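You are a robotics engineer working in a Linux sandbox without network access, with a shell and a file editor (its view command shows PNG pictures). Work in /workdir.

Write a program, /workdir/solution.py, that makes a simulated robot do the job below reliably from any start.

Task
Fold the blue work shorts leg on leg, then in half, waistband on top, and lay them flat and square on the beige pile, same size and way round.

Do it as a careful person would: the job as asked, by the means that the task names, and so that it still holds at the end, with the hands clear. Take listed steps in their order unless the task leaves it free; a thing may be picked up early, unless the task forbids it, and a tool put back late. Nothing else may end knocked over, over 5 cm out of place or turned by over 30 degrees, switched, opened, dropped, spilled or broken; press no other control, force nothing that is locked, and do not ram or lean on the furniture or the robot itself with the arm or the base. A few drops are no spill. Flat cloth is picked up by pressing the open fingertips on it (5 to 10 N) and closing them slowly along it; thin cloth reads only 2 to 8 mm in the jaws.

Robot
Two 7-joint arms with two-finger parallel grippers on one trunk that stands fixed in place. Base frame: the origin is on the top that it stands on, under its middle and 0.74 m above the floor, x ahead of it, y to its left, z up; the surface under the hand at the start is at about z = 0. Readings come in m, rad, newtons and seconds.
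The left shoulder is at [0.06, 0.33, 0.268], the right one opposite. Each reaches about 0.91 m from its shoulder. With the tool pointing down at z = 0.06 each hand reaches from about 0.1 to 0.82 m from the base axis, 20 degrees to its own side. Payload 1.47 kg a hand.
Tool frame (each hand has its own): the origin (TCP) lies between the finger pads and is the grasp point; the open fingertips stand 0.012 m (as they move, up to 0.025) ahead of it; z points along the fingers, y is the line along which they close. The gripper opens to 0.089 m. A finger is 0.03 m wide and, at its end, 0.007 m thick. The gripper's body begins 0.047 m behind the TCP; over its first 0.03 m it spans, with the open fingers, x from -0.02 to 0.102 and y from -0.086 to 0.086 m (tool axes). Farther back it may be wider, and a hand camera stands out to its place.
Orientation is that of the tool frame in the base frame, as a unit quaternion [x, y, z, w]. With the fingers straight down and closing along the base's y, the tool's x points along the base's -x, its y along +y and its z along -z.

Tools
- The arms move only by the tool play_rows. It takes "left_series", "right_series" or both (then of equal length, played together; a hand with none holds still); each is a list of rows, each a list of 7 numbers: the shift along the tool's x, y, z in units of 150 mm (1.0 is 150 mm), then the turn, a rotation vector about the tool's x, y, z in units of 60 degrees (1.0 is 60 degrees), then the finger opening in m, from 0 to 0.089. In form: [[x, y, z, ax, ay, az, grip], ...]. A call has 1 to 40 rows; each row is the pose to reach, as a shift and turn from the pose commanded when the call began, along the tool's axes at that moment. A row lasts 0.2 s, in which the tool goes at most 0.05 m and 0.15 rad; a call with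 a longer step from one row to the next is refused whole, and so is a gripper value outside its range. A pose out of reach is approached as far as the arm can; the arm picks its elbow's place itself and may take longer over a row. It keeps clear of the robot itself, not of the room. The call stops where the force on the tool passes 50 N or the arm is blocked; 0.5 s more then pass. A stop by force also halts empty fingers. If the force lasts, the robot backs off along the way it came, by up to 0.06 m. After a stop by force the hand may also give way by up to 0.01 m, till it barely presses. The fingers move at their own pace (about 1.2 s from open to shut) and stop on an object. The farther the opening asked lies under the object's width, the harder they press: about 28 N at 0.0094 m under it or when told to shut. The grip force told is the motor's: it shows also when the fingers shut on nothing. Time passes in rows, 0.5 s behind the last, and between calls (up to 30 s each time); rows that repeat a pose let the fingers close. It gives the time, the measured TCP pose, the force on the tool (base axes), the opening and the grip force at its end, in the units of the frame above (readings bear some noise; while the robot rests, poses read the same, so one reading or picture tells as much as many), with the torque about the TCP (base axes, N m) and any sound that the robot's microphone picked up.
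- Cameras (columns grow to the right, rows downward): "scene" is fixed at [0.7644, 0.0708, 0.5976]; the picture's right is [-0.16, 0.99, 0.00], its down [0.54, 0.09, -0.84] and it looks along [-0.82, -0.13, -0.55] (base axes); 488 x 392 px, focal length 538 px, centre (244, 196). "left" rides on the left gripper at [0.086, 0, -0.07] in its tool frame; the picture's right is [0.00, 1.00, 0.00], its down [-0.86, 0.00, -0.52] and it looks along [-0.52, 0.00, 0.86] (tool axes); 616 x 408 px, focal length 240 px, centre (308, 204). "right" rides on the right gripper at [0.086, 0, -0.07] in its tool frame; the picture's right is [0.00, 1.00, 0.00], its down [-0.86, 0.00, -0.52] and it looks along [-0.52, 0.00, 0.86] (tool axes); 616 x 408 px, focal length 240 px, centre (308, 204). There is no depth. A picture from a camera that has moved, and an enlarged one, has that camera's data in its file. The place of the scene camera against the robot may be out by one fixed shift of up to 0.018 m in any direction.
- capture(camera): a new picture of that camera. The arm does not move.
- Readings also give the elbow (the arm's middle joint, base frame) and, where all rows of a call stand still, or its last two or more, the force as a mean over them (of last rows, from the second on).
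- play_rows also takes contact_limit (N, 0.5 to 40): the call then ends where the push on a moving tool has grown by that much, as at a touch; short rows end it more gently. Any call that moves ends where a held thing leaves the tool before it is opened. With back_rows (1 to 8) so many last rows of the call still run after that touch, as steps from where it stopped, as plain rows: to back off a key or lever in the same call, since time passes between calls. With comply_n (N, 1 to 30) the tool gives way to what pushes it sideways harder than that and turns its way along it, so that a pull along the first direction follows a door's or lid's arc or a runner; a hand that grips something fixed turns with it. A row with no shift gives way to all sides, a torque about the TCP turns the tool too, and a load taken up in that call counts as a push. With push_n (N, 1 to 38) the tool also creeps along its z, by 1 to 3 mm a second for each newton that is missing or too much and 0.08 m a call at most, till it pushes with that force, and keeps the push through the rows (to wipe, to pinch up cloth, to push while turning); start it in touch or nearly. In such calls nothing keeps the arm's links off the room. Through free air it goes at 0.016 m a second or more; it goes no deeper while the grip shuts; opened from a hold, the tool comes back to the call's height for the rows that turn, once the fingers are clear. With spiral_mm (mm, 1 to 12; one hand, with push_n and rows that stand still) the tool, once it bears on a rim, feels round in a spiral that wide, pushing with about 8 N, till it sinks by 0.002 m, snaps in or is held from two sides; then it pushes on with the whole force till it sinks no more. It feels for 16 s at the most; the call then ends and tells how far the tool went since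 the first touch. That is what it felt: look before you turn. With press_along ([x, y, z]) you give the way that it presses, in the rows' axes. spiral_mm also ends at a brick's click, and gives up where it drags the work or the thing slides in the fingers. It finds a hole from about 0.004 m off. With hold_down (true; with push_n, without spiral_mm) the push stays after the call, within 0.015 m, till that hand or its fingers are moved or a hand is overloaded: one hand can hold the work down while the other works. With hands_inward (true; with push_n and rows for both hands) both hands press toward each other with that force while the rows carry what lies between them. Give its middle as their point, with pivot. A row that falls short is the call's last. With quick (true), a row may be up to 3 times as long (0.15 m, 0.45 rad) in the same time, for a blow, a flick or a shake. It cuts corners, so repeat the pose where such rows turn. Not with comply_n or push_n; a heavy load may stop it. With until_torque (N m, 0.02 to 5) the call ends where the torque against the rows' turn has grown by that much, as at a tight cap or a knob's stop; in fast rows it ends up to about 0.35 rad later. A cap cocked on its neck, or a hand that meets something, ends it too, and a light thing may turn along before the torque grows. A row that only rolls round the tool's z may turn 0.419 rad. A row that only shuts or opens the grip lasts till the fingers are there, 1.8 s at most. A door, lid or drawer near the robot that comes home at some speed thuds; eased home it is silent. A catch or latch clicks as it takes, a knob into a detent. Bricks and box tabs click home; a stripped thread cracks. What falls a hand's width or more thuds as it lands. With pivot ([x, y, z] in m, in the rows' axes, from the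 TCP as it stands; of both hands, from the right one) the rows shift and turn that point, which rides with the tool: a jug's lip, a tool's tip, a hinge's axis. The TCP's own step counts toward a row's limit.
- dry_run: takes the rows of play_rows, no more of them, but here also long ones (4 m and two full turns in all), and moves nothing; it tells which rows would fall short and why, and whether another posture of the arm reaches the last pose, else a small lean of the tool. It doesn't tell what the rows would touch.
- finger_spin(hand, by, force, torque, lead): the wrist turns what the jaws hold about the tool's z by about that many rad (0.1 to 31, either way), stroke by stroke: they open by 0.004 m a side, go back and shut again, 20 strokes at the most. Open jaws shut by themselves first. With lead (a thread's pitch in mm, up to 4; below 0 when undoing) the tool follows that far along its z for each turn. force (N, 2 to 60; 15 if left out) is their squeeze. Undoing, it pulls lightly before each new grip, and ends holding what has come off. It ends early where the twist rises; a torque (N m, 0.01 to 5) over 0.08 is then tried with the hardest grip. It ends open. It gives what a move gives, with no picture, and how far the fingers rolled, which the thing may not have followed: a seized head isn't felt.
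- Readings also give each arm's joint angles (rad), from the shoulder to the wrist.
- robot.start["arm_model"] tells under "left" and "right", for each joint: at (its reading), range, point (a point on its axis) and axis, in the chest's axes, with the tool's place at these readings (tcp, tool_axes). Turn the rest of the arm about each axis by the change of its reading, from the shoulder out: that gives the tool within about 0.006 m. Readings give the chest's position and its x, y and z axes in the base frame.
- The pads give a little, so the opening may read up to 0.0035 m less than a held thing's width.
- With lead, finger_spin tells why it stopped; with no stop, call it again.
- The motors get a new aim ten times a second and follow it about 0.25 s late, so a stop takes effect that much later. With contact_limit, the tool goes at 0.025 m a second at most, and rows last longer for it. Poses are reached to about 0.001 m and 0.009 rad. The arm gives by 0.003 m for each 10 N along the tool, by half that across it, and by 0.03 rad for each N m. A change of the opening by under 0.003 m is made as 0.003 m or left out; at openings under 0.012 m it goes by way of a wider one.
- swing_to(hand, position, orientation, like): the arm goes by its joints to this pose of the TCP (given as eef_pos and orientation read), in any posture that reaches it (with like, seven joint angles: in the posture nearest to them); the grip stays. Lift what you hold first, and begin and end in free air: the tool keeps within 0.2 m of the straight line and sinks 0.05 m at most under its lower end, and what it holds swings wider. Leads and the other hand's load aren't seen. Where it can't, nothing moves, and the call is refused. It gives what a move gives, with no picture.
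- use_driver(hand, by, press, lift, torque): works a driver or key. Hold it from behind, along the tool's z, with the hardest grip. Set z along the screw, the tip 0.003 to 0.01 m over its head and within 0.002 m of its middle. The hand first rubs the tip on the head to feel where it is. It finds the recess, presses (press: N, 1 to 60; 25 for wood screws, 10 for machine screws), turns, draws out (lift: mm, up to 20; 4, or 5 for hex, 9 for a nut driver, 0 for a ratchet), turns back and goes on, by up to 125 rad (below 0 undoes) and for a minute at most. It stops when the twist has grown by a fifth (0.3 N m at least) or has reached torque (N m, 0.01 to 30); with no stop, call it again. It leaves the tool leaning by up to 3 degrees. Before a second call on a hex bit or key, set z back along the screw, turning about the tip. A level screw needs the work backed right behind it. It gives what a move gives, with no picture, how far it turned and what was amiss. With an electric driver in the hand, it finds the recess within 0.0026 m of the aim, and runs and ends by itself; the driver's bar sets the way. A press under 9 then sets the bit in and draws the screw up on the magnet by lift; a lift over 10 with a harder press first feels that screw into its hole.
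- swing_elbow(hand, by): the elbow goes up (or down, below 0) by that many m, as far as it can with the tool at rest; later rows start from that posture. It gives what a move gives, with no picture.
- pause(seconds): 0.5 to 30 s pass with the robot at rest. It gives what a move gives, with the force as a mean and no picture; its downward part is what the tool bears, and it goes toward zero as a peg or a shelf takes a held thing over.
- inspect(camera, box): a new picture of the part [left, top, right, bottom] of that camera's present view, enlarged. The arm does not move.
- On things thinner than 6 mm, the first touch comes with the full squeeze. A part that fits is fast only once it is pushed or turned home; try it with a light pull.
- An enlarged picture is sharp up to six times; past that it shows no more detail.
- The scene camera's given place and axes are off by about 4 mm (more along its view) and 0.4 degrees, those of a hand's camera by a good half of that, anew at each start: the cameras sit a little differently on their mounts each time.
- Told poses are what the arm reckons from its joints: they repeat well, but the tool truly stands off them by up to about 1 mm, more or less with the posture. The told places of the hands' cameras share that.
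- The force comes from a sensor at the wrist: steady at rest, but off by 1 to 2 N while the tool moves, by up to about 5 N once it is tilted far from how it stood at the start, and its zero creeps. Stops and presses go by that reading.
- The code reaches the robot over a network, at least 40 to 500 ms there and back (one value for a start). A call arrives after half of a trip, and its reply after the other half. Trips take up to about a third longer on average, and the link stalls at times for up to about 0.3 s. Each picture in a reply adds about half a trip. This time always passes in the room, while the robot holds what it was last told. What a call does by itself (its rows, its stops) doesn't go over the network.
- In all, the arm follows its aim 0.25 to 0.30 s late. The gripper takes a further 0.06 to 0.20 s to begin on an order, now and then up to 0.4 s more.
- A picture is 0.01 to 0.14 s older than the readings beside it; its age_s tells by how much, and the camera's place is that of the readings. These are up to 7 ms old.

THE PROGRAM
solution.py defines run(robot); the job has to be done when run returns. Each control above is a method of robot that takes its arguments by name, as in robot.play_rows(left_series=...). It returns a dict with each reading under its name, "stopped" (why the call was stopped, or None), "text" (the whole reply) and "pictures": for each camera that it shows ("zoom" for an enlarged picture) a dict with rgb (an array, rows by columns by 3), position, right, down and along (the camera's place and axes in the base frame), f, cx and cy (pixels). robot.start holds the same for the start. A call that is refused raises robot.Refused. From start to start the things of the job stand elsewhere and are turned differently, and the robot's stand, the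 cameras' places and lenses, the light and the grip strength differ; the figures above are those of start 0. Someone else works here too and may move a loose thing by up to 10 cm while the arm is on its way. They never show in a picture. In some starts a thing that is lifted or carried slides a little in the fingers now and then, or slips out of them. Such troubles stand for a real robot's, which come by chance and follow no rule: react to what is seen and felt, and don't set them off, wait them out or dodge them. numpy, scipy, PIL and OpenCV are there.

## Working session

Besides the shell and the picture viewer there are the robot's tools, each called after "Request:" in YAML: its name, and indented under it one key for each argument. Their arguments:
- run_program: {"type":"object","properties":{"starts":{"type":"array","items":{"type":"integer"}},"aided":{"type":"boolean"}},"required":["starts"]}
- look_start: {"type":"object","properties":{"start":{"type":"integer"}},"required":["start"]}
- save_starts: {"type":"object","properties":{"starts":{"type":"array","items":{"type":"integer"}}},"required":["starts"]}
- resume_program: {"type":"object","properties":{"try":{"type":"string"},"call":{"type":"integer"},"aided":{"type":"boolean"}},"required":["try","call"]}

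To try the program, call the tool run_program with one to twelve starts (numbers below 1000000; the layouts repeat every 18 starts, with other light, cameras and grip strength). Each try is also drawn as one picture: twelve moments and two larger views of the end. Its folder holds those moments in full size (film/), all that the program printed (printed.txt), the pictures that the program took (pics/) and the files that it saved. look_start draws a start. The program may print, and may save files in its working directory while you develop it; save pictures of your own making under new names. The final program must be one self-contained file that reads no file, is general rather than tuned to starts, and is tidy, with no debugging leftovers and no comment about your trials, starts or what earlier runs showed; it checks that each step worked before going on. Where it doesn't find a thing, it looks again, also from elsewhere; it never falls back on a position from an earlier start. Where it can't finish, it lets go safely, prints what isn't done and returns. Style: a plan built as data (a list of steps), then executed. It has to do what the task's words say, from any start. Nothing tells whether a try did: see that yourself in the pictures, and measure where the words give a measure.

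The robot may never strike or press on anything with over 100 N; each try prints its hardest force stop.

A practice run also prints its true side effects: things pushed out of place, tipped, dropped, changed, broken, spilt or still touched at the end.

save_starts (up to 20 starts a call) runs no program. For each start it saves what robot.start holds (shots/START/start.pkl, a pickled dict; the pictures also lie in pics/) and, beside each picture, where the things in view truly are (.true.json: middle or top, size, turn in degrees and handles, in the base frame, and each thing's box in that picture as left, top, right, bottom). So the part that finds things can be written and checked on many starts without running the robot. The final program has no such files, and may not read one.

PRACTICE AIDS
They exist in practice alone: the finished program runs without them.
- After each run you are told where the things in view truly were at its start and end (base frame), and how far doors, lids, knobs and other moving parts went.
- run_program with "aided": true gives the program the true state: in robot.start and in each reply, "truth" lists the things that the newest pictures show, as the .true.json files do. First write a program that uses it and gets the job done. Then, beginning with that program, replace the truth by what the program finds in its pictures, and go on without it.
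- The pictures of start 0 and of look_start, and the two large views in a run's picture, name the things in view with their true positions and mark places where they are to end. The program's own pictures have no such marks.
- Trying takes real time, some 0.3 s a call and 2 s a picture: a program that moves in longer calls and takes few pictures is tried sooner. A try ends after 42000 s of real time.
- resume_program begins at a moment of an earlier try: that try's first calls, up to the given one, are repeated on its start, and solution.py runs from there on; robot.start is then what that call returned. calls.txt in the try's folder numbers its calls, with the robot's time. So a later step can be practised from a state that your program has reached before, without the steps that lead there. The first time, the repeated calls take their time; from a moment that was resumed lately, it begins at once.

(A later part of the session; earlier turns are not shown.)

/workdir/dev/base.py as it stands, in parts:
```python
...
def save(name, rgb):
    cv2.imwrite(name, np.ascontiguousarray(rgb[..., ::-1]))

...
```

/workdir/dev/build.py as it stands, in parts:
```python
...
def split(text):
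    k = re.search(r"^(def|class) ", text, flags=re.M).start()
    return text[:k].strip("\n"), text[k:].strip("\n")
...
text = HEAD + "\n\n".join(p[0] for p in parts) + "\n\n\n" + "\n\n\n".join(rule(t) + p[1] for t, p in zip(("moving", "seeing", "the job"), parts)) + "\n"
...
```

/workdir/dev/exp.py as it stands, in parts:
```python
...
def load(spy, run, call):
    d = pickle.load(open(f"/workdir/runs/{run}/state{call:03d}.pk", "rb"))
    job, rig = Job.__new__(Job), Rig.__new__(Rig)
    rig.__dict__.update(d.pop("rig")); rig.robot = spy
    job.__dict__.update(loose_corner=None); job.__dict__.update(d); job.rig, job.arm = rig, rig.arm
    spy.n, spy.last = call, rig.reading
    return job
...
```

```bash
cd /workdir; sed -n 420,644p dev/job.py
```

```text
        start = next(filter(in_reach, np.arange(depth + 0.08, 0.25, -0.01)), 0.25)
        end = max(self.floor(frame.at((along, side * half))) for along in (-0.03, 0.0, 0.05) for side in (-1, 1)) + TIPS + 0.012
        way = ((start - 0.04, min(start - 0.1, depth)), (0.12, end + 0.055), (0.0, end))
        self.move_pairs([self.pair(frame, start, half, depth + 0.05)], 0.25)
        self.move_pairs([self.pair(frame, along, half, height) for along, height in way], 0.2)

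    def spread_by_hems(self):
        body = fill(np.array([(0, 0.32), (0.36, 0.17), (0.36, -0.17), (0, -0.32)]))
        spots = [((0.35, s * 0.17), [h], 8, 8) for h, s in SIDE.items()] + [((0, s * 0.3), [], 1, 1) for s in (-1, 1)]
        frame = self.place(0.0, 0.32, body, spots)
        half = self.span() / 2 - 0.03
        self.turns = {h: 0.8 * SIDE[h] - math.pi / 2 for h in HANDS}
        goal = self.pair(frame, 0.24, half - 0.02, 0.46)
        via = {h: goal[h] + np.array([2, 2, 1, 2, 2, 2]) / 4 * (self.rig.where(h) - goal[h]) for h in HANDS}
        self.move_pairs([via, goal, self.pair(frame, 0.24, half, 0.46)], 0.3)
        half = self.stretch(frame, 0.24, half, 0.46, 0.37) - 0.003
        self.lay(frame, half, 0.38)
        self.release(HANDS)
        self.loose_corner = frame.at((0.0, SIDE[self.taker] * half))
        self.survey(frame.at((0.2, 0)))
        self.find_hips()
        self.loose_corner, self.lays = None, 0

    def lay_by_waist(self):
        """Lifts the shorts by the side seams at the waistband and lays them down the same way round as the pile."""
        rig, hips = self.rig, self.find_hips()
        self.lays += 1
        points = {h: hips.at(self.waist_corner(hips, s) + (0.02, -0.007 * s)) for h, s in SIDE.items()}
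        self.pinch({h: self.closing(h, p, hips.axis) for h, p in points.items()}, 0.055, layers=2)
        self.keep_turns()
        seams = np.sign(self.pile.across[1])
        self.mover = mover = "right" if seams > 0 else "left"
        spots = [((-0.02, -0.17), [mover], 8, 8), ((-0.02, 0.0), [mover], 1, 1), ((-0.02, 0.17), [mover], 6, 6),
                 ((0.24, -0.26), [mover], 4, 4), ((0.4, 0.27), [mover], 0, 6),
                 ((0.24, 0.0), [mover], 8, 8), ((0.24, 0.25), [OTHER[mover]], 12, 12)]
        frame = self.place(0.0 if self.pile.axis[0] > 0 else math.pi, 0.18, fill(FLAT) - (0.025, 0.0),
                           [((s, w * seams), *needs) for (s, w), *needs in spots])
        half, height = self.span() / 2 - 0.012, LENGTH + 0.07
        up, goal = {h: rig.shifted(h, [0.0, 0.0, 0.08]) for h in HANDS}, self.pair(frame, 0.2, half, height)
        via = {h: self.arm[h].pose([*(goal[h][:2] + up[h][:2]) / 2, 0.65 * height], (goal[h][5] + up[h][5]) / 2) for h in HANDS}
        self.move_pairs([up, via, goal], 0.25)
        half = self.stretch(frame, 0.2, half, height, 0.22)
        self.note("hang")
        self.lay(frame, half, LENGTH)
        self.release(HANDS, stroke=-0.04 * frame.axis)
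        self.survey(frame.at((0.15, 0)))
        self.check_flat()

    def check_flat(self):
        """The shorts have to cover their whole outline, at full width and without ridges; later tries may do a little less."""
        hips = self.find_hips()
        body = hips.at(fill(FLAT))
        covered = lookup(depth_map(self.mask), body[self.table.inside(body) > 0.02]) > -0.015
        missing = np.mean([2 * np.interp(along, *SEAM.T) - np.ptp(self.edges(hips, along)) for along in (0.18, 0.25)])
        self.note("covered", covered.mean(), missing)
        if covered.mean() < 0.965 - 0.015 * self.lays:
            raise Trouble("the legs do not lie flat")
        if missing > (0.016 + 0.006 * self.lays if self.fussy() else 0.02 + 0.015 * self.lays):
            raise Trouble("the hips do not lie at their full width")
        for side in (-1.0, 1.0):
            self.check_smooth(self.free, self.mask, Frame(hips.origin, hips.angle, side), 0.008, 9 + 3 * self.lays)
        self.shorts = Frame(hips.origin, hips.angle, self.pile.side)

    # ------------------------------------------------------------ folding
    def turn_over(self, point, way, end, end_way, stroke, layers):
        """Pinches a corner at point and takes it over in an arc to end; the ways lead from the corner into the cloth."""
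        rig, hand = self.rig, self.mover
        rig.make_room(hand, end)
        self.pinch({hand: self.closing(hand, point, way)}, layers=layers)
        start = rig.where(hand)
        turn = wrap(2 * (heading(end_way) - heading(way))) / 2
        if abs(start[5] + turn - self.arm[hand].bearing(end)) > 2.2:
            turn -= math.copysign(math.pi, turn)
        radius = np.linalg.norm(end - start[:2]) / 2
        slack = -0.1 * self.shorts.local(end)[0] * self.shorts.axis
        path = []
        for share in np.linspace(0, 1, 9)[1:]:
            rise = math.sin(math.pi * share)
            over = start[:2] + (end - start[:2]) * (1 - math.cos(math.pi * share)) / 2 + rise * slack
            height = TIPS + 0.018 + 0.8 * radius * rise + share * self.floor(end - (stroke + 0.01) * end_way)
            path.append(self.arm[hand].pose([*over, height], start[5] + share * turn, share < 0.5))
        rig.move({hand: path}, 0.15, ease=True)
        self.check_hold()
        self.release([hand], stroke=-stroke * end_way)
        self.survey(self.shorts.at((0.15, 0)))

    def fold_legs(self):
        """Turns one half over like a page: first its end of the waistband, then its hem."""
        shorts = self.shorts
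        start, end = (self.waist_corner(shorts, side) for side in (-1, 1))
        goal = shorts.at((start[0] + 0.014, min(-start[1], end[1], WAIST) - 0.038))
        self.turn_over(shorts.at(start + (0.016, 0.018)), shorts.across, goal, -shorts.across, 0.048, 2)

        seam = shorts.at(trace(SEAM))
        along = min(shorts.local(seam[self.table.inside(seam) > 0.03])[:, 0].max(), 0.38)
        hem = SEAM[-1] + (0.0, (self.edges(shorts, along)[1] - np.interp(along, *SEAM.T)) * LENGTH / along)
        lower_edge = shorts.at((FOLD, self.edges(shorts, FOLD - 0.01)[1]))
        points = GRID[self.mask]
        tip = points[np.argmin(shorts.local(points) @ [0.15, 1.0])]
        way, end_way = inward(self.mask, tip), -unit(shorts.axis + shorts.across)
        self.note("hem", shorts.local(tip), hem, shorts.local(lower_edge))
        self.turn_over(tip + 0.02 * way, way, shorts.at(hem - (0.032, 0.02)), end_way, 0.035, 1)

        strip, misfit = fit_outline(self.mask, STRIP, (shorts.side,), shorts)
        self.note("strip", misfit, strip and (shorts.local(strip.origin), strip.angle - shorts.angle))
        self.folds += 1
        if misfit > 0.004 + 0.001 * self.folds:
            raise Trouble("the legs do not lie on each other")
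        self.check_smooth(self.free, self.mask, strip, 0.014, 17 + 3 * self.folds)
        if abs(shorts.local(strip.at(STRIP)) - STRIP).max() > 0.025:
            self.shorts = strip
        self.lower_edge = lower_edge

    def fold_onto_pile(self):
        """Lifts the shorts at the line of the fold, so that both halves hang together, and lays them on the pile."""
        shorts, pile, line = self.shorts, self.pile, FOLD - 0.006
        crease, seam = self.edges(shorts, line)
        both_legs = min(seam, shorts.local(self.lower_edge)[1], 2 * crease + 0.545 - seam)
        self.note("edges", crease, seam, shorts.local(self.lower_edge), both_legs)
        grips = np.array([crease + 0.02, both_legs - 0.032])
        here = handed(shorts.at((line, grips.mean())), shorts.angle)
        there = handed(pile.at((0.0, grips.mean() + 0.132 - (crease + seam) / 2)), pile.angle)
        half = np.ptp(grips) / 2

        def twist(hand):
            return max(abs(wrap(heading(SIDE[hand] * f.across) - self.arm[hand].bearing(f.at((along, SIDE[hand] * half)))))
                       for f, along in ((here, 0.0), (there, 0.0), (there, line)))

        # The cameras would meet between the hands, so the hand that can do it more easily turns its camera outward.
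        spots = {h: self.closing(h, here.at((0.0, s * half)), here.axis) for h, s in SIDE.items()}
        turned = min(HANDS, key=twist)
        spots[turned] = spots[turned][0], heading(SIDE[turned] * here.across)
        self.pinch(spots, 0.075, 0.011, 9, layers=4)
        self.keep_turns()
        top = PILE_TOP + TIPS
        self.move_pairs([self.pair(here, 0.0, half, top + line + 0.04)], 0.15)
        self.note("hang", self.tension(here))
        self.move_pairs([self.pair(there, -0.035, half, top + line + 0.03)], 0.15)
        self.note("there", self.tension(there))
        way = ((0.01, line - 0.03), (FOLD - 0.07, 0.06), (FOLD - 0.03, 0.018))
        self.move_pairs([self.pair(there, along, half, top + height) for along, height in way], 0.12)
        self.release(HANDS)

    def check_result(self):
        """Compares the outline of the folded shorts with the place and the outline of the pile."""
        self.survey(self.spot)
        mask = cloth_mask(self.pictures[self.near], self.tone[self.near], self.table, PILE_TOP + 0.012)
        folded, misfit = fit_outline(mask, FOLDED, (self.pile.side,), self.pile)
        self.note("fit", misfit, area(mask), area(self.beige))
        if misfit > 0.012 or area(self.beige) > 0.008:
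            raise Trouble("the shorts do not lie folded on the pile")
        edges = np.percentile(self.pile.local(GRID[mask]), [0.2, 99.8], axis=0) - [(0.0, 0.0), (0.272, 0.305)]
        off, overhang = abs(np.r_[edges, np.diff(edges, axis=0)]).max(), max(*-edges[0], *edges[1], 0.0)
        self.note("result", edges.T.ravel())
        print(f"size and edges are within {100 * off:.1f} cm of the pile's; the shorts overhang it by {100 * overhang:.1f} cm")
        if off > (0.02 if self.fussy() else 0.025) or overhang > 0.015:
            raise Trouble("the shorts do not match the pile")
        self.check_smooth(self.near, mask, folded, PILE_TOP + 0.012, 9.5 + 1.5 * self.folds)

    # ------------------------------------------------------------ after trouble
    def recover(self):
        """Gets from any state to one from which a step of the plan can begin, and gives that step."""
        self.rig.duck()
        if self.pile is None:
            return Job.look_round
        kept = {h for h in self.held if self.rig.read(h, "width") > 0.001}
        if len(kept) == 2:
            kept = {max(HANDS, key=lambda h: self.rig.where(h)[2] - 0.1 * (h == self.near))}
        if len(kept) < 2:
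            self.release(set(HANDS) - kept, OPEN)
        if kept:
            with suppress(Short):
                self.hoist(*kept)
                return Job.hang_by_hems
            self.let_go()
        self.find_shorts()
        with suppress(Trouble):
            hips = self.find_hips()
            for side in (-1, 1):
                self.waist_corner(hips, side)
            if self.lays < 4:
                return Job.lay_by_waist
        return Job.hang_by_hems

    def let_go(self):
        """Puts down what is held and lifts the open hands."""
        with suppress(Trouble, self.rig.robot.Refused):
            self.put_down()
        with suppress(Trouble, self.rig.robot.Refused):
            self.release(HANDS, OPEN)
            self.rig.move({h: [np.r_[(p := self.rig.where(h))[:2], max(p[2], 0.25), p[3:]]] for h in HANDS}, 0.2)


PLAN = [
    ("find the pile and the shorts", Job.look_round),
    ("unfold the shorts in the air", Job.hang_by_hems),
    ("spread them with the waistband flat", Job.spread_by_hems),
    ("lay them flat by the waistband", Job.lay_by_waist),
    ("fold leg on leg", Job.fold_legs),
    ("fold them in half and lay them on the pile", Job.fold_onto_pile),
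    ("check that they lie square on the pile", Job.check_result),
]


def run(robot):
    job, actions = Job(robot), [action for _, action in PLAN]
    step, troubles, troubled = 0, 0, False
    while step < len(PLAN):
        try:
            if troubled:
                job.note("==", "recover")
                step, troubled = actions.index(job.recover()), False
            print(f"{job.rig.reading['t']:.0f} s: {PLAN[step][0]}")
            job.note("==", actions[step].__name__)
            actions[step](job)
            step += 1
        except (Trouble, robot.Refused) as trouble:
            print(f"trouble: {trouble}")
            job.note("TROUBLE", trouble)
            troubles, troubled = troubles + (5 if "blocked" in str(trouble) else 1), True
            if troubles > MOST_TROUBLES or job.rig.reading["t"] > MOST_SECONDS:
                job.let_go()
                print("Not done: " + "; ".join(name for name, _ in PLAN[step:]))
                return
    print("Done: the shorts lie folded on the pile.")
```

```bash
cd /workdir; cat dev/see.py; cat runs/025_start726/printed.txt | cut -c1-200 | head -60
```

```text
from core import *

CELL = 0.0025
GRID = np.stack(np.meshgrid(np.arange(-0.2, 0.9, CELL), np.arange(-0.9, 0.9, CELL), indexing="ij"), -1)
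PILE_TOP = 0.032
SEAM = np.array([(0, 0.187), (0.04, 0.187), (0.10, 0.217), (0.16, 0.244), (0.22, 0.263), (0.28, 0.275), (0.465, 0.295)])
LENGTH, CROTCH, FOLD = 0.47, 0.29, 0.267
HIPS = np.r_[SEAM[4::-1], SEAM[:5] * [1, -1]]
STRIP = np.r_[SEAM[5::-1], [(0, 0), (CROTCH - 0.03, 0)]]
FOLDED = np.array([(0, 0), (FOLD, 0), (FOLD, 0.275), (0.075, 0.29), (0.075, 0.205), (0.04, 0.187), (0, 0.187), (0, 0)])
THIGH = np.array([(0.06, 0.025), (0.24, 0.025), (0.24, 0.235), (0.16, 0.215), (0.06, 0.165)])
POSTS = [((0.06, 0.33), 0.07), ((0.06, -0.33), 0.07), (MAST, 0.05)]


def project(picture, points):
    offset = points - np.array(picture["position"])
    depth = np.maximum(offset @ np.array(picture["along"]), 1e-3)
    return np.stack([picture["cx"] - 0.5 + picture["f"] * (offset @ np.array(picture["right"])) / depth,
                     picture["cy"] - 0.5 + picture["f"] * (offset @ np.array(picture["down"])) / depth], -1)


def colours(picture):
    """Warmth (log of red over blue, which shade hardly changes) and brightness of each pixel."""
    rgb = cv2.GaussianBlur(np.asarray(picture["rgb"], np.float32), (0, 0), 0.7) + 4
    return np.log(rgb[..., 0] / rgb[..., 2]), rgb.max(-1)


def from_above(picture, image, height):
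    """An image resampled on GRID in the level plane at that height; NaN where it is not in view."""
    pixels = project(picture, np.dstack([GRID, np.full(GRID.shape[:2], height)])).astype(np.float32)
    return cv2.remap(image.astype(np.float32), pixels, None, cv2.INTER_LINEAR, borderValue=math.nan)


def table_tone(picture):
    """Warmth and brightness of the bare table: the commonest bright tone just in front of the robot."""
    near = (abs(GRID[..., 0] - 0.33) < 0.2) & (abs(GRID[..., 1]) < 0.42)
    warmth, light = (from_above(picture, image, 0.0)[near] for image in colours(picture))
    bright = light > 0.7 * np.nanpercentile(light, 90)
    counts, edges = np.histogram(warmth[bright], np.arange(-0.35, 0.35, 0.005))
    tone = edges[np.argmax(ndi.gaussian_filter1d(counts.astype(float), 2))] + 0.0025
    return tone, np.median(light[bright & (abs(warmth - tone) < 0.03)])


def blueness(picture, tone):
    """1 on blue cloth and 0 elsewhere."""
    warmth, light = colours(picture)
    core = ndi.binary_opening((warmth < tone[0] - 0.42) & (light > 0.1 * tone[1]), np.ones((2, 2)))
    return ndi.binary_dilation(core, iterations=2) & (warmth < tone[0] - 0.25)


def area(mask):
    return mask.sum() * CELL ** 2


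def largest(mask):
    labels, count = ndi.label(mask)
    return labels == 1 + np.argmax(np.bincount(labels.ravel())[1:]) if count else mask


def silhouette(picture, tone):
    """For each pixel: 1 on the hanging cloth, -1 beside it, and 0 where the camera's own fingers may hide it."""
    warmth, light = colours(picture)
    bluish = warmth < tone[0] - np.interp(light / tone[1], [0.1, 0.5], [0.07, 0.2])
    blue = ndi.binary_opening(ndi.binary_closing(bluish, iterations=1), iterations=2)
    blue = ndi.binary_propagation(ndi.binary_opening(blue & (warmth < tone[0] - 0.3), iterations=4), mask=blue)
    blue = ndi.binary_dilation(ndi.binary_fill_holes(ndi.binary_closing(blue, iterations=3)), iterations=2)
    hidden = light < 0.35 * tone[1]
    hidden[:int(picture["cy"] + 0.08 * picture["f"])] = False
    hidden = ndi.binary_dilation(ndi.binary_opening(hidden & ~blue, iterations=2), iterations=5)
    return np.where(blue, 1, np.where(hidden, 0, -1))


class Box:
    """A rectangle on the table plane: its middle, its first axis and its size along and across that axis."""

    def __init__(self, middle, axis, size):
        self.middle, self.axis, self.size = np.array(middle), np.array(axis), np.array(size)

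    def local(self, points):
        return (np.asarray(points)[..., :2] - self.middle) @ np.array([self.axis, left_of(self.axis)]).T

    def inside(self, points):
        """How far points are inside the rectangle (negative outside)."""
        return (self.size / 2 - abs(self.local(points))).min(-1)


def warm_mask(picture, tone):
    warmth, light = (from_above(picture, image, PILE_TOP - 0.006) for image in colours(picture))
    return ndi.binary_opening((warmth > tone[0] + 0.17) & (light > 0.25 * tone[1]), iterations=3)


def find_table(pictures, tones):
    """The rectangle along whose sides the table's tone ends most sharply. The pile's rim is left out of that:
    it is the largest warm patch that lies wholly near the robot."""
    step, reach = 0.0075, 1.05
    bins = np.arange(-reach, reach, step)
    views = []
    for hand, picture in pictures.items():
        warmth, light = (ndi.gaussian_filter(from_above(picture, image, 0.0), 1.5) for image in colours(picture))
        warmth, light = warmth - tones[hand][0], np.log(light / tones[hand][1])
        warm = warm_mask(picture, tones[hand])
        far = warm & (np.linalg.norm(GRID - (0.35, 0.0), axis=-1) > 0.7)
        pile = ndi.binary_dilation(largest(warm & ~ndi.binary_propagation(far, mask=warm)), iterations=8)
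        views.append((np.where(pile, math.nan, warmth / 0.04 - light / 0.2),
                      (pile | (abs(warmth) < 0.1) & (light > -0.6)) & (SIDE[hand] * GRID[..., 1] > 0)))
    best = (-np.inf, None)
    for angle in np.radians(np.arange(-45, 45, 1.0)):
        axes = np.array([toward(angle), left_of(toward(angle))])
        cells = ((np.stack(np.meshgrid(bins, bins, indexing="ij"), -1) @ axes - GRID[0, 0]) / CELL).astype(np.float32)
        edges = np.zeros((2, 2, len(bins), len(bins)))
        for floorness, tablelike in views:
            f, ok = (cv2.remap(m.astype(np.float32), cells[..., 1], cells[..., 0], cv2.INTER_NEAREST) for m in (floorness, tablelike))
            for k in (0, 1):
                for end, out in enumerate((-1, 1)):
                    rise = np.nan_to_num(np.roll(f, -out, k) - np.roll(f, out, k))
                    edge = np.clip(rise - 0.3, 0, 1) * np.roll(ok, out, k) * np.roll(ok, 4 * out, k) * np.roll(ok, 8 * out, k)
                    edges[k, end] += edge.T if k else edge
        seed = np.searchsorted(bins, axes @ [0.25, 0.0])
        spans = [[c - 25, c + 25] for c in seed]
        scores = np.zeros((2, 2))
        for k in (0, 1, 0, 1):
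            lines = edges[k][..., slice(*spans[1 - k])].sum(-1)
            spans[k] = [np.argmax(lines[0, :seed[k] - 20]), seed[k] + 20 + np.argmax(lines[1, seed[k] + 20:])]
            scores[k] = lines[[0, 1], spans[k]]
        if scores.sum() > best[0]:
            ends = bins[np.array(spans)]
            best = (scores.sum(), Box(ends.mean(1) @ axes, axes[0], ends[:, 1] - ends[:, 0]))
    return best[1]


def cloth_mask(picture, tone, table, height):
    mask = (from_above(picture, blueness(picture, tone), height) > 0.5) & (table.inside(GRID) > 0.004)
    return ndi.binary_fill_holes(largest(mask))


def pile_mask(picture, tone, table):
    return ndi.binary_fill_holes(largest(warm_mask(picture, tone) & (table.inside(GRID) > 0.01)))


def depth_map(mask):
    """How far each cell of GRID is inside a mask (negative outside)."""
    return CELL * np.where(mask, ndi.distance_transform_edt(mask) - 0.5, 0.5 - ndi.distance_transform_edt(~mask))


def lookup(image, points):
    return ndi.map_coordinates(image, np.moveaxis((points - GRID[0, 0]) / CELL, -1, 0), order=1, mode="nearest")


def trace(corners, step=0.015):
    """Evenly spaced points along a polyline."""
    corners = np.asarray(corners, float)
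    marks = np.r_[0, np.cumsum(np.linalg.norm(np.diff(corners, axis=0), axis=1))]
    ticks = np.linspace(0, marks[-1], round(marks[-1] / step) + 1)
    return np.array([np.interp(ticks, marks, column) for column in corners.T]).T


def fill(polygon, step=0.025):
    """Evenly spaced points inside a polygon."""
    low, high = polygon.min(0), polygon.max(0)
    points = np.stack(np.meshgrid(*(np.arange(a + step / 2, b, step) for a, b in zip(low, high))), -1).reshape(-1, 2)
    return points[[cv2.pointPolygonTest(polygon.astype(np.float32), tuple(map(float, p)), False) >= 0 for p in points]]


def roughness(picture, mask, points, height):
    """How steeply the shading changes (per m) where it does so most among points well inside a mask."""
    light = np.nan_to_num(np.log(from_above(picture, colours(picture)[1], height)))
    slopes = lookup(ndi.gaussian_gradient_magnitude(light, 1.6) / CELL, points)
    return np.percentile(slopes * (lookup(depth_map(mask), points) > 0.015), 95)


class Frame:
    """Where a pair of shorts lies: the middle of the waist edge, the way to the hems, and to which side of that
    way (+1: left) the second coordinate counts."""

    def __init__(self, origin, angle, side=1.0):
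        self.origin, self.angle, self.side = np.asarray(origin, float), angle, side
        self.axis = toward(angle)
        self.across = side * left_of(self.axis)

    def at(self, local):
        return self.origin + np.asarray(local) @ np.array([self.axis, self.across])

    def local(self, points):
        return (np.asarray(points)[..., :2] - self.origin) @ np.array([self.axis, self.across]).T


def fit_outline(mask, outline, sides=(1.0,), near=None):
    """The Frame in which an outline best follows the rim of a mask, and the mean distance between the two."""
    if mask.sum() < 100:
        return None, np.inf
    depth, line, body = depth_map(mask), trace(outline), fill(outline, 0.06)

    def misfits(frame):
        return np.r_[lookup(depth, frame.at(line)), np.minimum(lookup(depth, frame.at(body)), 0)]

    origins = GRID[(depth > 0) & (depth < CELL)][::3, None]
    angles = np.radians(np.arange(0, 360, 6))
    if near:
        origins = origins[np.argsort(np.linalg.norm(origins[:, 0] - near.origin, axis=1))[:30]]
        angles = near.angle + np.radians(np.arange(-18, 19, 6))
    guesses = []
    for side in sides:
        for angle in angles:
            turned = Frame(np.zeros(2), angle, side)
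            costs = (np.minimum(abs(lookup(depth, origins + turned.at(line[::2]))), 0.03).mean(1)
                     + np.clip(-lookup(depth, origins + turned.at(body)), 0, 0.03).mean(1))
            guesses.append((costs.min(), np.r_[origins[costs.argmin(), 0], angle], side))
    _, guess, side = min(guesses, key=lambda g: g[0])
    x = least_squares(lambda x: misfits(Frame(x[:2], x[2], side)), guess, loss="soft_l1", f_scale=0.004, x_scale=[1, 1, 5]).x
    frame = Frame(x[:2], wrap(x[2]), side)
    return frame, abs(misfits(frame)).sum() / len(line)
0 s: find the pile and the shorts
17 s: unfold the shorts in the air
78 s: spread them with the waistband flat
trouble: the waistband does not lie flat
113 s: unfold the shorts in the air
151 s: spread them with the waistband flat
trouble: the waistband does not lie flat
184 s: unfold the shorts in the air
217 s: spread them with the waistband flat
trouble: the waistband does not lie flat
250 s: unfold the shorts in the air
284 s: spread them with the waistband flat
trouble: the waistband does not lie flat
318 s: unfold the shorts in the air
354 s: spread them with the waistband flat
384 s: lay them flat by the waistband
429 s: fold leg on leg
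477 s: fold them in half and lay them on the pile
508 s: check that they lie square on the pile
size and edges are within 2.1 cm of the pile's; the shorts overhang it by 1.1 cm
trouble: the shorts do not match the pile
519 s: unfold the shorts in the air
trouble: the hem corners were not found
609 s: unfold the shorts in the air
trouble: the cloth slipped out
684 s: unfold the shorts in the air
trouble: a hand fell short of its place
724 s: unfold the shorts in the air
trouble: a hand fell short of its place
762 s: unfold the shorts in the air
trouble: a hand fell short of its place
798 s: unfold the shorts in the air
trouble: a hand fell short of its place
835 s: unfold the shorts in the air
trouble: a hand fell short of its place
872 s: unfold the shorts in the air
trouble: a hand fell short of its place
907 s: unfold the shorts in the air
trouble: a hand fell short of its place
941 s: unfold the shorts in the air
trouble: a hand fell short of its place
979 s: unfold the shorts in the air
trouble: a hand fell short of its place
1013 s: unfold the shorts in the air
trouble: a hand fell short of its place
1050 s: unfold the shorts in the air
trouble: a hand fell short of its place
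1087 s: unfold the shorts in the air
trouble: a hand fell short of its place
1121 s: unfold the shorts in the air
trouble: a hand fell short of its place
1156 s: unfold the shorts in the air
trouble: a hand fell short of its place
1190 s: unfold the shorts in the air
trouble: a hand fell short of its place
1227 s: unfold the shorts in the air
trouble: a hand fell short of its place
1262 s: unfold the shorts in the air
trouble: a hand fell short of its place
1299 s: unfold the shorts in the air
```

```bash
cd /workdir; sed -n 315,400p runs/025_start726/calls.txt | cut -c1-220; ls runs/025_start726/pics | wc -l
```

```text
315 637.0 s capture
316 640.6 s play_rows
317 643.6 s play_rows
318 645.4 s swing_elbow
319 650.4 s play_rows
320 652.6 s play_rows
321 655.0 s play_rows
322 655.3 s capture
323 657.9 s play_rows
324 658.1 s capture
325 660.1 s play_rows
326 660.4 s capture
327 662.6 s play_rows
328 668.4 s play_rows
329 670.1 s swing_elbow
330 676.1 s play_rows
331 678.3 s play_rows
332 682.9 s swing_to
333 684.3 s play_rows
334 686.0 s swing_elbow
335 688.1 s play_rows
336 689.5 s swing_elbow
337 690.9 s play_rows
338 692.4 s play_rows
339 692.6 s capture
340 694.1 s play_rows
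341 695.7 s swing_elbow
342 697.0 s play_rows
343 698.7 s swing_elbow
344 699.9 s play_rows
345 700.1 s capture
346 701.8 s swing_elbow
347 703.9 s play_rows
348 705.3 s swing_elbow
349 707.9 s play_rows
350 708.1 s capture
351 710.0 s play_rows
352 711.6 s swing_elbow
353 713.0 s play_rows
354 714.5 s play_rows
355 716.6 s play_rows
356 717.6 s play_rows
357 722.2 s swing_to
358 723.5 s play_rows
359 725.2 s swing_elbow
360 727.4 s play_rows
361 728.7 s swing_elbow
362 730.9 s play_rows
363 732.4 s play_rows
364 732.6 s capture
365 735.0 s play_rows
366 736.5 s swing_elbow
367 737.9 s play_rows
368 739.6 s swing_elbow
369 740.9 s play_rows
370 741.2 s capture
371 742.7 s play_rows
372 744.6 s swing_elbow
373 746.6 s play_rows
374 746.8 s capture
375 749.3 s play_rows
376 751.0 s swing_elbow
377 753.0 s play_rows
378 754.5 s play_rows
379 756.0 s play_rows
380 757.0 s play_rows
381 760.9 s swing_to
382 762.3 s play_rows
383 764.0 s swing_elbow
384 766.2 s play_rows
385 767.6 s swing_elbow
386 769.0 s play_rows
387 770.4 s play_rows
388 770.6 s capture
389 772.3 s play_rows
390 774.0 s swing_elbow
391 775.2 s play_rows
392 776.9 s swing_elbow
393 778.1 s play_rows
394 778.3 s capture
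395 780.0 s play_rows
396 782.1 s swing_elbow
397 784.0 s play_rows
398 784.2 s capture
399 785.9 s play_rows
400 787.6 s swing_elbow
244
```

```bash
cd /workdir; ls runs/025_start726/pics | sed -n 100,150p; python3 - <<'E'
import json,glob,sys
sys.path.insert(0,'dev')
from core import *
for f in sorted(glob.glob('runs/025_start726/pics/*.json'))[45:80]:
    d=json.load(open(f))
    if 'position' not in d: print(f,d); continue
    print(f.split('/')[-1], np.round(d['position'],3), np.round(d['along'],2), np.round(d['right'],2))
E
```

```text
296_right.png
298_left.json
298_left.png
307_left.json
307_left.png
309_left.json
309_left.png
313_left.json
313_left.png
319_left.json
319_left.png
321_left.json
321_left.png
323_left.json
323_left.png
331_left.json
331_left.png
333_left.json
333_left.png
335_left.json
335_left.png
344_right.json
344_right.png
345_left.json
345_left.png
356_left.json
356_left.png
359_left.json
359_left.png
361_left.json
361_left.png
369_right.json
369_right.png
371_right.json
371_right.png
373_right.json
373_right.png
387_left.json
387_left.png
393_left.json
393_left.png
398_left.json
398_left.png
413_left.json
413_left.png
419_left.json
419_left.png
423_left.json
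423_left.png
438_left.json
438_left.png
276_right.json [ 0.407 -0.3    0.68 ] [-0.26  0.   -0.97] [-0. -1. -0.]
277_left.json [0.419 0.085 0.47 ] [-0.32 -0.   -0.95] [ 0. -1.  0.]
293_right.json [ 0.396 -0.293  0.68 ] [-0.26 -0.   -0.97] [ 0. -1.  0.]
294_left.json [0.419 0.086 0.47 ] [-0.32  0.   -0.95] [ 0. -1. -0.]
296_right.json [ 0.396 -0.292  0.68 ] [-0.26 -0.   -0.97] [ 0. -1.  0.]
298_left.json [0.419 0.086 0.47 ] [-0.32  0.   -0.95] [ 0. -1. -0.]
307_left.json [0.633 0.06  0.271] [-0.01 -0.98  0.22] [ 1.   -0.01  0.  ]
309_left.json [0.382 0.06  0.271] [ 0.01 -0.97  0.22] [ 1.    0.01 -0.  ]
313_left.json [ 0.501 -0.016  0.448] [-0.   -0.95  0.32] [ 1. -0. -0.]
319_left.json [0.635 0.059 0.271] [-0.   -0.98  0.22] [ 1. -0. -0.]
321_left.json [0.384 0.059 0.269] [-0.   -0.98  0.22] [ 1. -0.  0.]
323_left.json [ 0.498 -0.039  0.461] [ 0.   -0.95  0.31] [ 1.  0. -0.]
331_left.json [0.635 0.059 0.27 ] [-0.01 -0.98  0.22] [ 1.   -0.01  0.  ]
333_left.json [0.383 0.059 0.27 ] [ 0.   -0.98  0.22] [1. 0. 0.]
335_left.json [ 0.499 -0.004  0.446] [-0.   -0.95  0.31] [ 1. -0.  0.]
344_right.json [ 0.397 -0.293  0.68 ] [-0.26  0.   -0.97] [-0. -1. -0.]
345_left.json [0.419 0.086 0.469] [-0.32 -0.   -0.95] [ 0. -1.  0.]
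356_left.json [0.629 0.059 0.272] [-0.01 -0.98  0.22] [ 1.   -0.01 -0.  ]
359_left.json [0.381 0.059 0.271] [-0.   -0.97  0.22] [ 1. -0.  0.]
361_left.json [ 0.397 -0.011  0.384] [ 0.   -0.95  0.31] [ 1.  0. -0.]
369_right.json [ 0.534 -0.579  0.272] [0.   0.98 0.22] [-1.  0. -0.]
371_right.json [ 0.287 -0.579  0.272] [0.   0.98 0.22] [-1.  0.  0.]
373_right.json [ 0.318 -0.362  0.216] [-0.    0.95  0.32] [-1. -0. -0.]
387_left.json [0.633 0.058 0.271] [-0.   -0.98  0.22] [ 1. -0.  0.]
393_left.json [0.383 0.058 0.27 ] [ 0.   -0.97  0.22] [1. 0. 0.]
398_left.json [ 0.343 -0.129  0.175] [-0.   -0.95  0.31] [ 1. -0.  0.]
413_left.json [0.633 0.057 0.271] [-0.   -0.98  0.22] [ 1.   -0.01 -0.  ]
419_left.json [0.382 0.058 0.27 ] [ 0.   -0.98  0.22] [ 1.  0. -0.]
423_left.json [ 0.342 -0.13   0.171] [ 0.01 -0.95  0.32] [ 1.  0. -0.]
438_left.json [0.633 0.058 0.27 ] [-0.   -0.98  0.22] [ 1. -0. -0.]
444_left.json [0.382 0.058 0.271] [ 0.   -0.98  0.22] [1. 0. 0.]
448_left.json [ 0.341 -0.13   0.171] [ 0.   -0.95  0.31] [1. 0. 0.]
463_left.json [0.632 0.059 0.271] [-0.   -0.98  0.22] [ 1. -0.  0.]
469_left.json [0.382 0.058 0.27 ] [ 0.   -0.98  0.22] [ 1.  0. -0.]
473_left.json [ 0.354 -0.133  0.17 ] [-0.   -0.95  0.32] [ 1. -0.  0.]
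```

```bash
cd /workdir; cat dev/wrapper.py.txt; ls dev dev/queue; cat /tmp/clear.py; nproc; uptime
```

```text
import sys; sys.path.insert(0, "/workdir/dev")
from exp import run
dev:
__pycache__
base.py
build.py
core.py
dbg.py
ends.py
ends_025.png
exp.py
fin.py
final_021.py
final_023.py
final_025.py
idle
job.py
kin.py
live.py
mockrun.py
mont.py
near.py
old
prim.py
queue
see.py
send
stages.py
t2.py
tops.py
trials.py
variants.py
waitall
wrapper.py.txt
zoom.py

dev/queue:
127_a.py.done
127_b.py.done
360_a.py.done
361_lean.py.done
540_lean.py.done
import sys,os; sys.path.insert(0,'/workdir/dev')
import mockrun as M
from mockrun import *
import io, contextlib
for layout in map(int,sys.argv[1:]):
    m=M.setup(layout); exp.START=layout+18; m.log=lambda *a: print(*a) if a[0] in ("TROUBLE","place") or "Traceback" in str(a[0]) else None
    keep={}
    init=Job.__init__
    def ini(s,r,init=init): init(s,r); keep['job']=s
    Job.__init__=ini
    buf=io.StringIO()
    with contextlib.redirect_stdout(buf): exp.run(m,"mock")
    Job.__init__=init
    job=keep['job']; out={}
    for i,(tag,t,q,err) in enumerate(m.trace):
        for h in err:
            a=job.arm[h]; L,H=a.links(q[h]); r=a.room(np.r_[L,H]).min(); pole=np.linalg.norm(L[:,:2]-MAST,axis=1).min()
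            o=out.setdefault((tag,h),[9,9,0,-9,0]); 
            if r<o[0]: o[0]=r; o[4]=t
            o[1]=min(o[1],pole); o[2]=max(o[2],err[h][0]); o[3]=max(o[3],q[h][1])
    print('LAYOUT',layout,job.rig.tucked,'t',round(m.t),[l for l in buf.getvalue().split('\n') if ' s: ' not in l and l], 'swings',len(getattr(m,'swings',[])))
    for h in HANDS: print('  ',h[0],' | '.join(f"{k[0]} r{min(v[0],0.999):.3f}@{v[4]:.0f} p{v[1]:.2f} e{v[2]:.3f} q{v[3]:.1f}" for k,v in out.items() if k[1]==h))
    if os.environ.get("W"):
        a0,b0=eval(os.environ["W"]); h=os.environ.get("H","left"); a=job.arm[h]
        for tag,t,q,err in m.trace:
            if a0<=t<=b0 and h in err:
                tcp,tool,P,X=a.forward(q[h]); L,H=a.links(q[h]); R=a.room(np.r_[L,H])
                print(tag,'%.1f'%t,'tcp',tcp.round(2),'el',P[3].round(2),'wr',P[4].round(2),'room %.3f'%R.min(),R.argmin(),'pole %.2f'%np.linalg.norm(L[:,:2]-MAST,axis=1).min(),'sw %.2f'%a.swivel(q[h]),q[h].round(1))
        print(getattr(m,"swings",[]))
2
 19:18:54 up  6:36,  0 users,  load average: 0.32, 0.08, 0.02
```

```bash
cd /workdir; python3 - <<'E'
from PIL import Image, ImageDraw
names=['307_left','309_left','313_left','369_right','371_right','373_right','387_left','393_left','398_left']
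W,H=616,408
m=Image.new('RGB',(3*W,3*H))
for i,n in enumerate(names):
    im=Image.open(f'runs/025_start726/pics/{n}.png').convert('RGB'); ImageDraw.Draw(im).text((5,5),n,fill=(255,0,0)); m.paste(im,(i%3*W,i//3*H))
m.save('/tmp/m.png')
E
```

```text
(no output)
```

View /tmp/m.png

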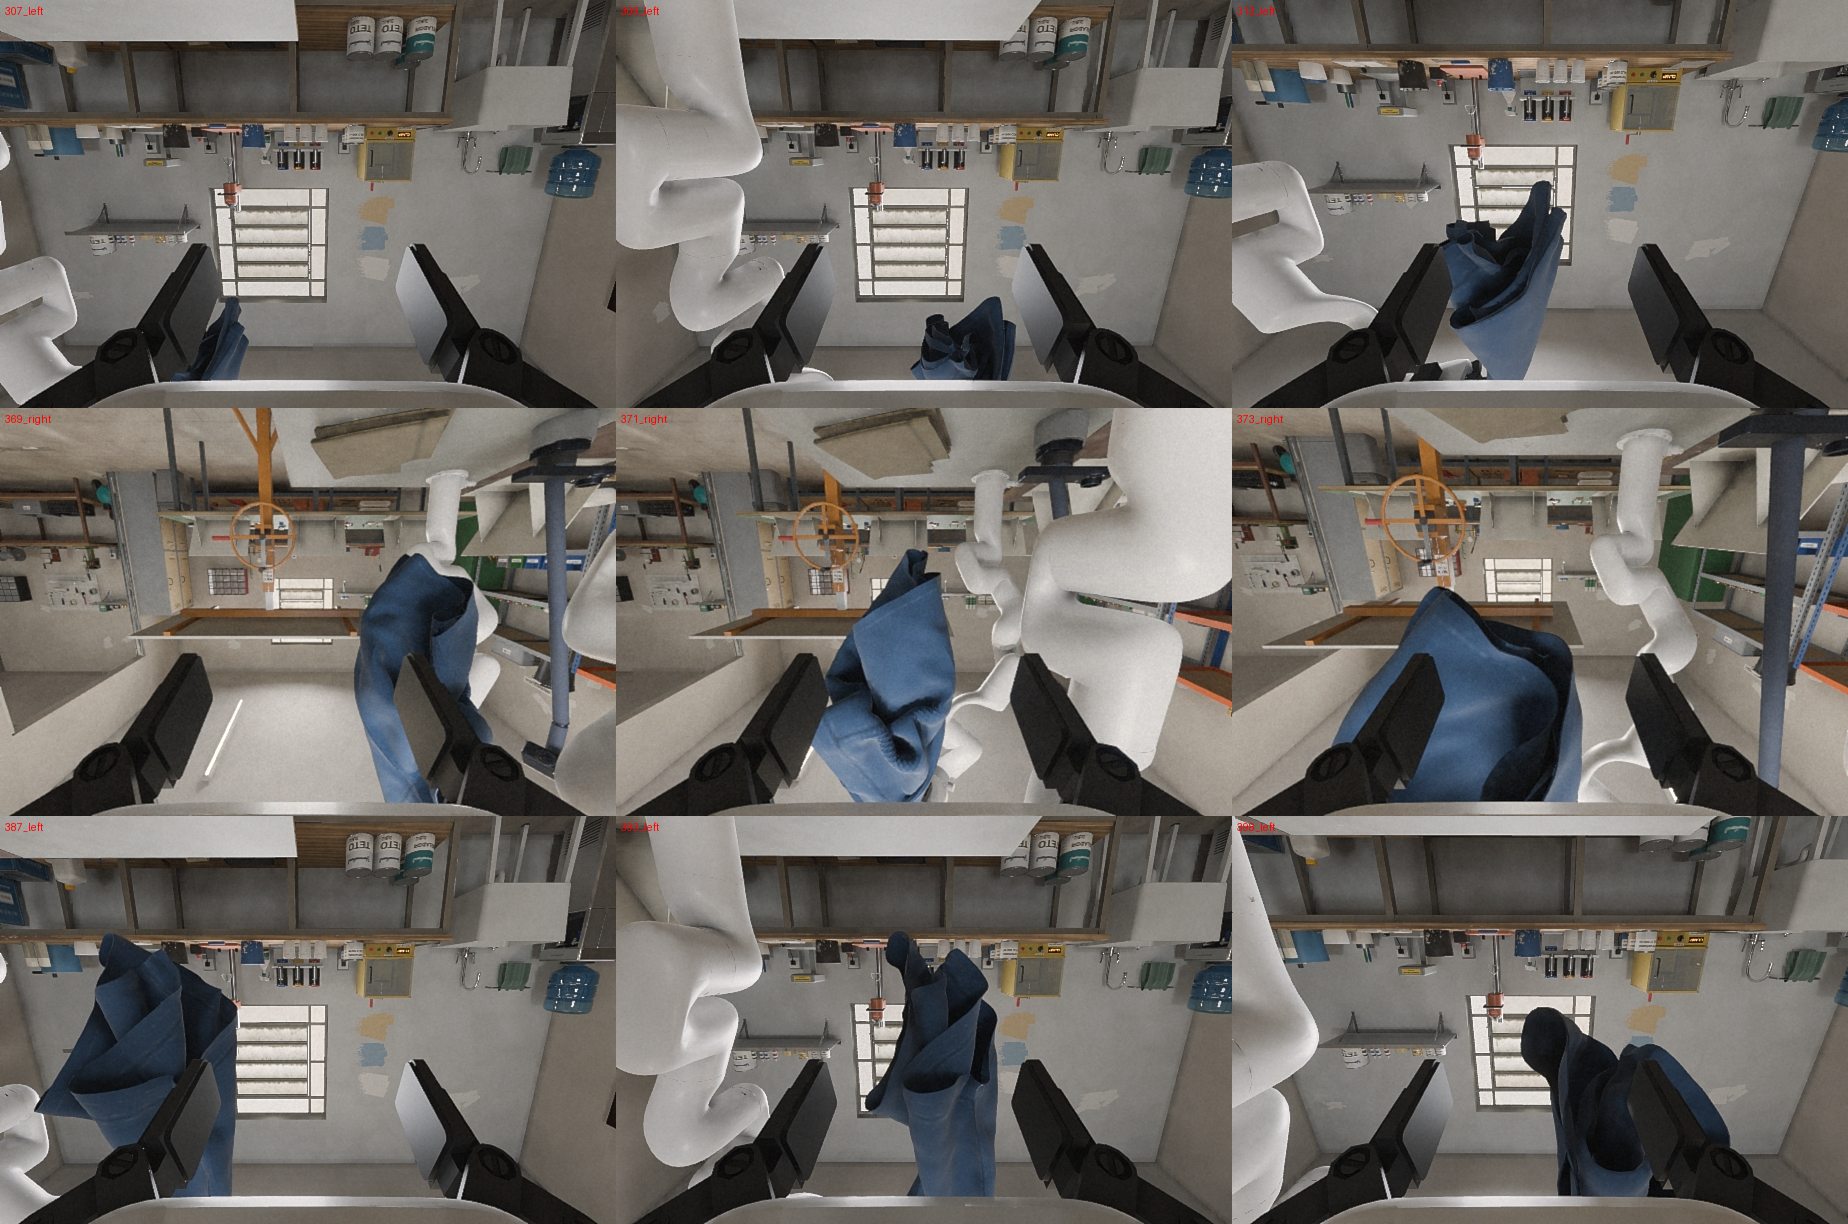

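```bash
cd /workdir; for d in runs/025_start*; do echo "== $d"; grep -v -E "^[0-9]+ s: (find|unfold|spread|lay|fold|check)" $d/printed.txt | cut -c1-260 | uniq -c | head -14; done; cat dev/fin.py; cat dev/stages.py
```

```text
== runs/025_start720
      1 size and edges are within 2.2 cm of the pile's; the shorts overhang it by 1.5 cm
      1 trouble: the shorts do not match the pile
      2 trouble: the waistband does not lie flat
      1 size and edges are within 0.7 cm of the pile's; the shorts overhang it by 0.4 cm
      1 Done: the shorts lie folded on the pile.
== runs/025_start721
      3 trouble: the waistband does not lie flat
      1 trouble: the cloth lies in ridges
      1 size and edges are within 2.4 cm of the pile's; the shorts overhang it by 0.5 cm
      1 trouble: the shorts do not match the pile
      1 size and edges are within 2.9 cm of the pile's; the shorts overhang it by 0.0 cm
      1 trouble: the shorts do not match the pile
      1 trouble: the hem corners were not found
      1 size and edges are within 2.7 cm of the pile's; the shorts overhang it by 0.2 cm
      1 trouble: the shorts do not match the pile
      1 size and edges are within 1.3 cm of the pile's; the shorts overhang it by 0.6 cm
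      1 Done: the shorts lie folded on the pile.
== runs/025_start722
      1 size and edges are within 1.0 cm of the pile's; the shorts overhang it by 0.2 cm
      1 Done: the shorts lie folded on the pile.
== runs/025_start723
      1 size and edges are within 0.7 cm of the pile's; the shorts overhang it by 0.7 cm
      1 Done: the shorts lie folded on the pile.
== runs/025_start725
      1 size and edges are within 1.4 cm of the pile's; the shorts overhang it by 0.2 cm
      1 Done: the shorts lie folded on the pile.
== runs/025_start726
      4 trouble: the waistband does not lie flat
      1 size and edges are within 2.1 cm of the pile's; the shorts overhang it by 1.1 cm
      1 trouble: the shorts do not match the pile
      1 trouble: the hem corners were not found
      1 trouble: the cloth slipped out
     18 trouble: a hand fell short of its place
      1 Not done: unfold the shorts in the air; spread them with the waistband flat; lay them flat by the waistband; fold leg on leg; fold them in half and lay them on the pile; check that they lie square on the pile
== runs/025_start729
      1 size and edges are within 1.8 cm of the pile's; the shorts overhang it by 0.4 cm
      1 Done: the shorts lie folded on the pile.
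== runs/025_start732
      1 size and edges are within 1.4 cm of the pile's; the shorts overhang it by 0.0 cm
      1 Done: the shorts lie folded on the pile.
== runs/025_start734
      1 trouble: the hips do not lie at their full width
      1 trouble: the legs do not lie on each other
      1 trouble: the hips do not lie at their full width
      1 trouble: the legs do not lie on each other
      1 trouble: the waistband does not lie flat
      1 trouble: an end of the waistband is tucked in
      1 trouble: the pinch did not catch the cloth
      1 size and edges are within 0.7 cm of the pile's; the shorts overhang it by 0.7 cm
      1 Done: the shorts lie folded on the pile.
== runs/025_start736
      1 trouble: the cloth lies in ridges
      1 size and edges are within 2.3 cm of the pile's; the shorts overhang it by 2.3 cm
      1 trouble: the shorts do not match the pile
      1 trouble: the cloth lies in ridges
      1 size and edges are within 1.1 cm of the pile's; the shorts overhang it by 0.2 cm
      1 Done: the shorts lie folded on the pile.
== runs/025_start737
      1 trouble: the hips do not lie at their full width
      1 size and edges are within 1.2 cm of the pile's; the shorts overhang it by 0.5 cm
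      1 Done: the shorts lie folded on the pile.
== runs/025_start738
      1 size and edges are within 0.9 cm of the pile's; the shorts overhang it by 0.6 cm
      1 Done: the shorts lie folded on the pile.
"""fin.py run: the last picture of the camera over the pile, from above in the pile's true frame (poses from /tmp/piles.json)"""
import sys,glob,json; sys.path.insert(0,'/workdir/dev')
from see import *
from PIL import Image
def pic(f):
    p=json.load(open(f[:-4]+'.json')); p['rgb']=np.array(Image.open(f).convert('RGB')); return p
PILES={0:(0.309,-0.406,-91),1:(0.38,0.378,85),5:(0.359,0.24,100),7:(0.32,0.16,105),8:(0.308,0.163,83),9:(0.324,0.163,106),10:(0.354,0.248,74),12:(0.365,0.359,95),16:(0.375,0.363,80),17:(0.345,0.181,89),6:(0.357,0.121,109)}
def true_pile(start):
    P=[t for g in glob.glob(f"/workdir/shots/{start%18}/pics/*.true.json") for t in json.load(open(g))['things'] if 'beige' in t['name'] and t['centre'][2]>0.02]
    x,y,a=(*P[0]['centre'][:2],P[0]['yaw']) if P else PILES[start%18]
    if start%18 in PILES: assert abs(np.array(PILES[start%18][:2])-(x,y)).max()<0.003
    return Frame((x,y),math.radians(a-90))
if __name__=="__main__":
  ims=[]; N=480; half=0.21; z=0.045
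  for d in sum((sorted(glob.glob('/workdir/runs/'+g+'*')) for g in sys.argv[1:]),[]):
    fs=sorted(glob.glob(d+'/pics/*.png'))
    if not fs: continue
    start=int(d.split('start')[1]); F=true_pile(start); p=pic(fs[-1])
    r=2*half/N; u=half-r*np.arange(N); L=np.stack(np.meshgrid(u,u,indexing='ij'),-1); W=F.at(L)
    px=project(p,np.dstack([W,np.full(W.shape[:2],z)])).astype(np.float32)
    im=cv2.remap(p['rgb'],px,None,cv2.INTER_CUBIC)
    w=np.log((im[...,0]+4.)/(im[...,2]+4.)); m=largest(ndi.binary_opening(w<np.percentile(w,70)-0.35,iterations=2)); e=np.percentile(L[m],[0.1,99.9],axis=0) if m.any() else np.zeros((2,2))
    print(start,'s',(e[:,0]-(-0.139,0.139)).round(3),'w',(e[:,1]-(-0.1585,0.1585)).round(3),'size',(e[1]-e[0]-(0.278,0.317)).round(3))
    im=np.clip(im*(210/np.percentile(im[...,2],90)),0,255).astype(np.uint8)
    pix=lambda q:((half-np.array(q))/r)[...,::-1].astype(np.int32)
    cv2.polylines(im,[pix(np.array([[1,1],[1,-1],[-1,-1],[-1,1]])*[0.139,0.1585])],True,(255,0,0),1)
    cv2.putText(im,d.split('/')[-1],(4,16),0,0.5,(255,0,0),2); ims.append(im)
  ims+=[0*ims[0]]*(-len(ims)%4)
  cv2.imwrite('/tmp/m.png',np.vstack([np.hstack(ims[i:i+4]) for i in range(0,len(ims),4)])[...,::-1])
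"""stages.py run...: survey pictures of unaided runs, in the frame of the shorts as last laid by the waist"""
import sys,glob,json,os; sys.path.insert(0,'/workdir/dev')
from job import *
from fin import pic, true_pile
np.set_printoptions(precision=3,suppress=True,linewidth=200)
def sequences(d):
    fs=sorted(glob.glob(d+'/pics/*.png')); start=int(d.split('start')[1])
    P=[pic(f)|dict(name=os.path.basename(f)[:-4]) for f in fs if not os.path.basename(f).startswith('000')]
    pics={p['name'].split('_')[1]:p for p in P[:2]}; tone={h:table_tone(p) for h,p in pics.items()}; table=find_table(pics,tone)
    S=[p for p in P[2:] if p['position'][2]>0.6 and p['along'][2]<-0.8]; h=S[0]['name'].split('_')[1]
    for p in S: p['mask']=cloth_mask(p,tone[h],table,0.008)
    out=[]
    for i,p in enumerate(S[:-1]):
        hips,m=fit_outline(p['mask'],HIPS); a=area(p['mask']); b=area(S[i+1]['mask'])
        if m<0.01 and a>0.15 and b<0.9*a and fit_outline(S[i+1]['mask'],HIPS)[1]>0.008 and lookup(depth_map(p['mask']),hips.at([(0.3,0.15)]))[0]>0: out.append((Frame(hips.origin,hips.angle),S[i:i+3]))
    return out
def top(p,F,N=400,z=0.008):
    r=0.64/N; u=0.54-r*np.arange(N); w=0.32-r*np.arange(N); W=F.at(np.stack(np.meshgrid(u,w,indexing='ij'),-1))
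    px=project(p,np.dstack([W,np.full(W.shape[:2],z)])).astype(np.float32)
    im=cv2.remap(np.asarray(p['rgb']),px,None,cv2.INTER_CUBIC); im=np.clip(im*(210/np.percentile(im[...,2],90)),0,255).astype(np.uint8)
    pix=lambda q:(([0.54,0.32]-np.array(q))/r)[...,::-1].astype(np.int32)
    cv2.polylines(im,[pix(FLAT)],True,(255,0,0),1); cv2.polylines(im,[pix([(0,0),(0.3,0)])],True,(255,0,0),1)
    return im
if __name__=="__main__":
    cols=[]
    for d in sum((sorted(glob.glob('/workdir/runs/'+g+'*')) for g in sys.argv[1:]),[]):
        for F,S in sequences(d):
            print(d,F.origin,round(math.degrees(F.angle)))
            ims=[top(p,F) for p in S]
            for im,p in zip(ims,S): cv2.putText(im,d[-3:]+' '+p['name'],(4,14),0,0.5,(255,0,0),2)
            cols.append(np.vstack(ims+[0*ims[0]]*(3-len(ims))))
    im=np.hstack(cols)[...,::-1]
    if len(cols)>5: im=cv2.resize(im,None,fx=5/len(cols),fy=5/len(cols),interpolation=cv2.INTER_AREA)
    cv2.imwrite('/tmp/m.png',im)
```

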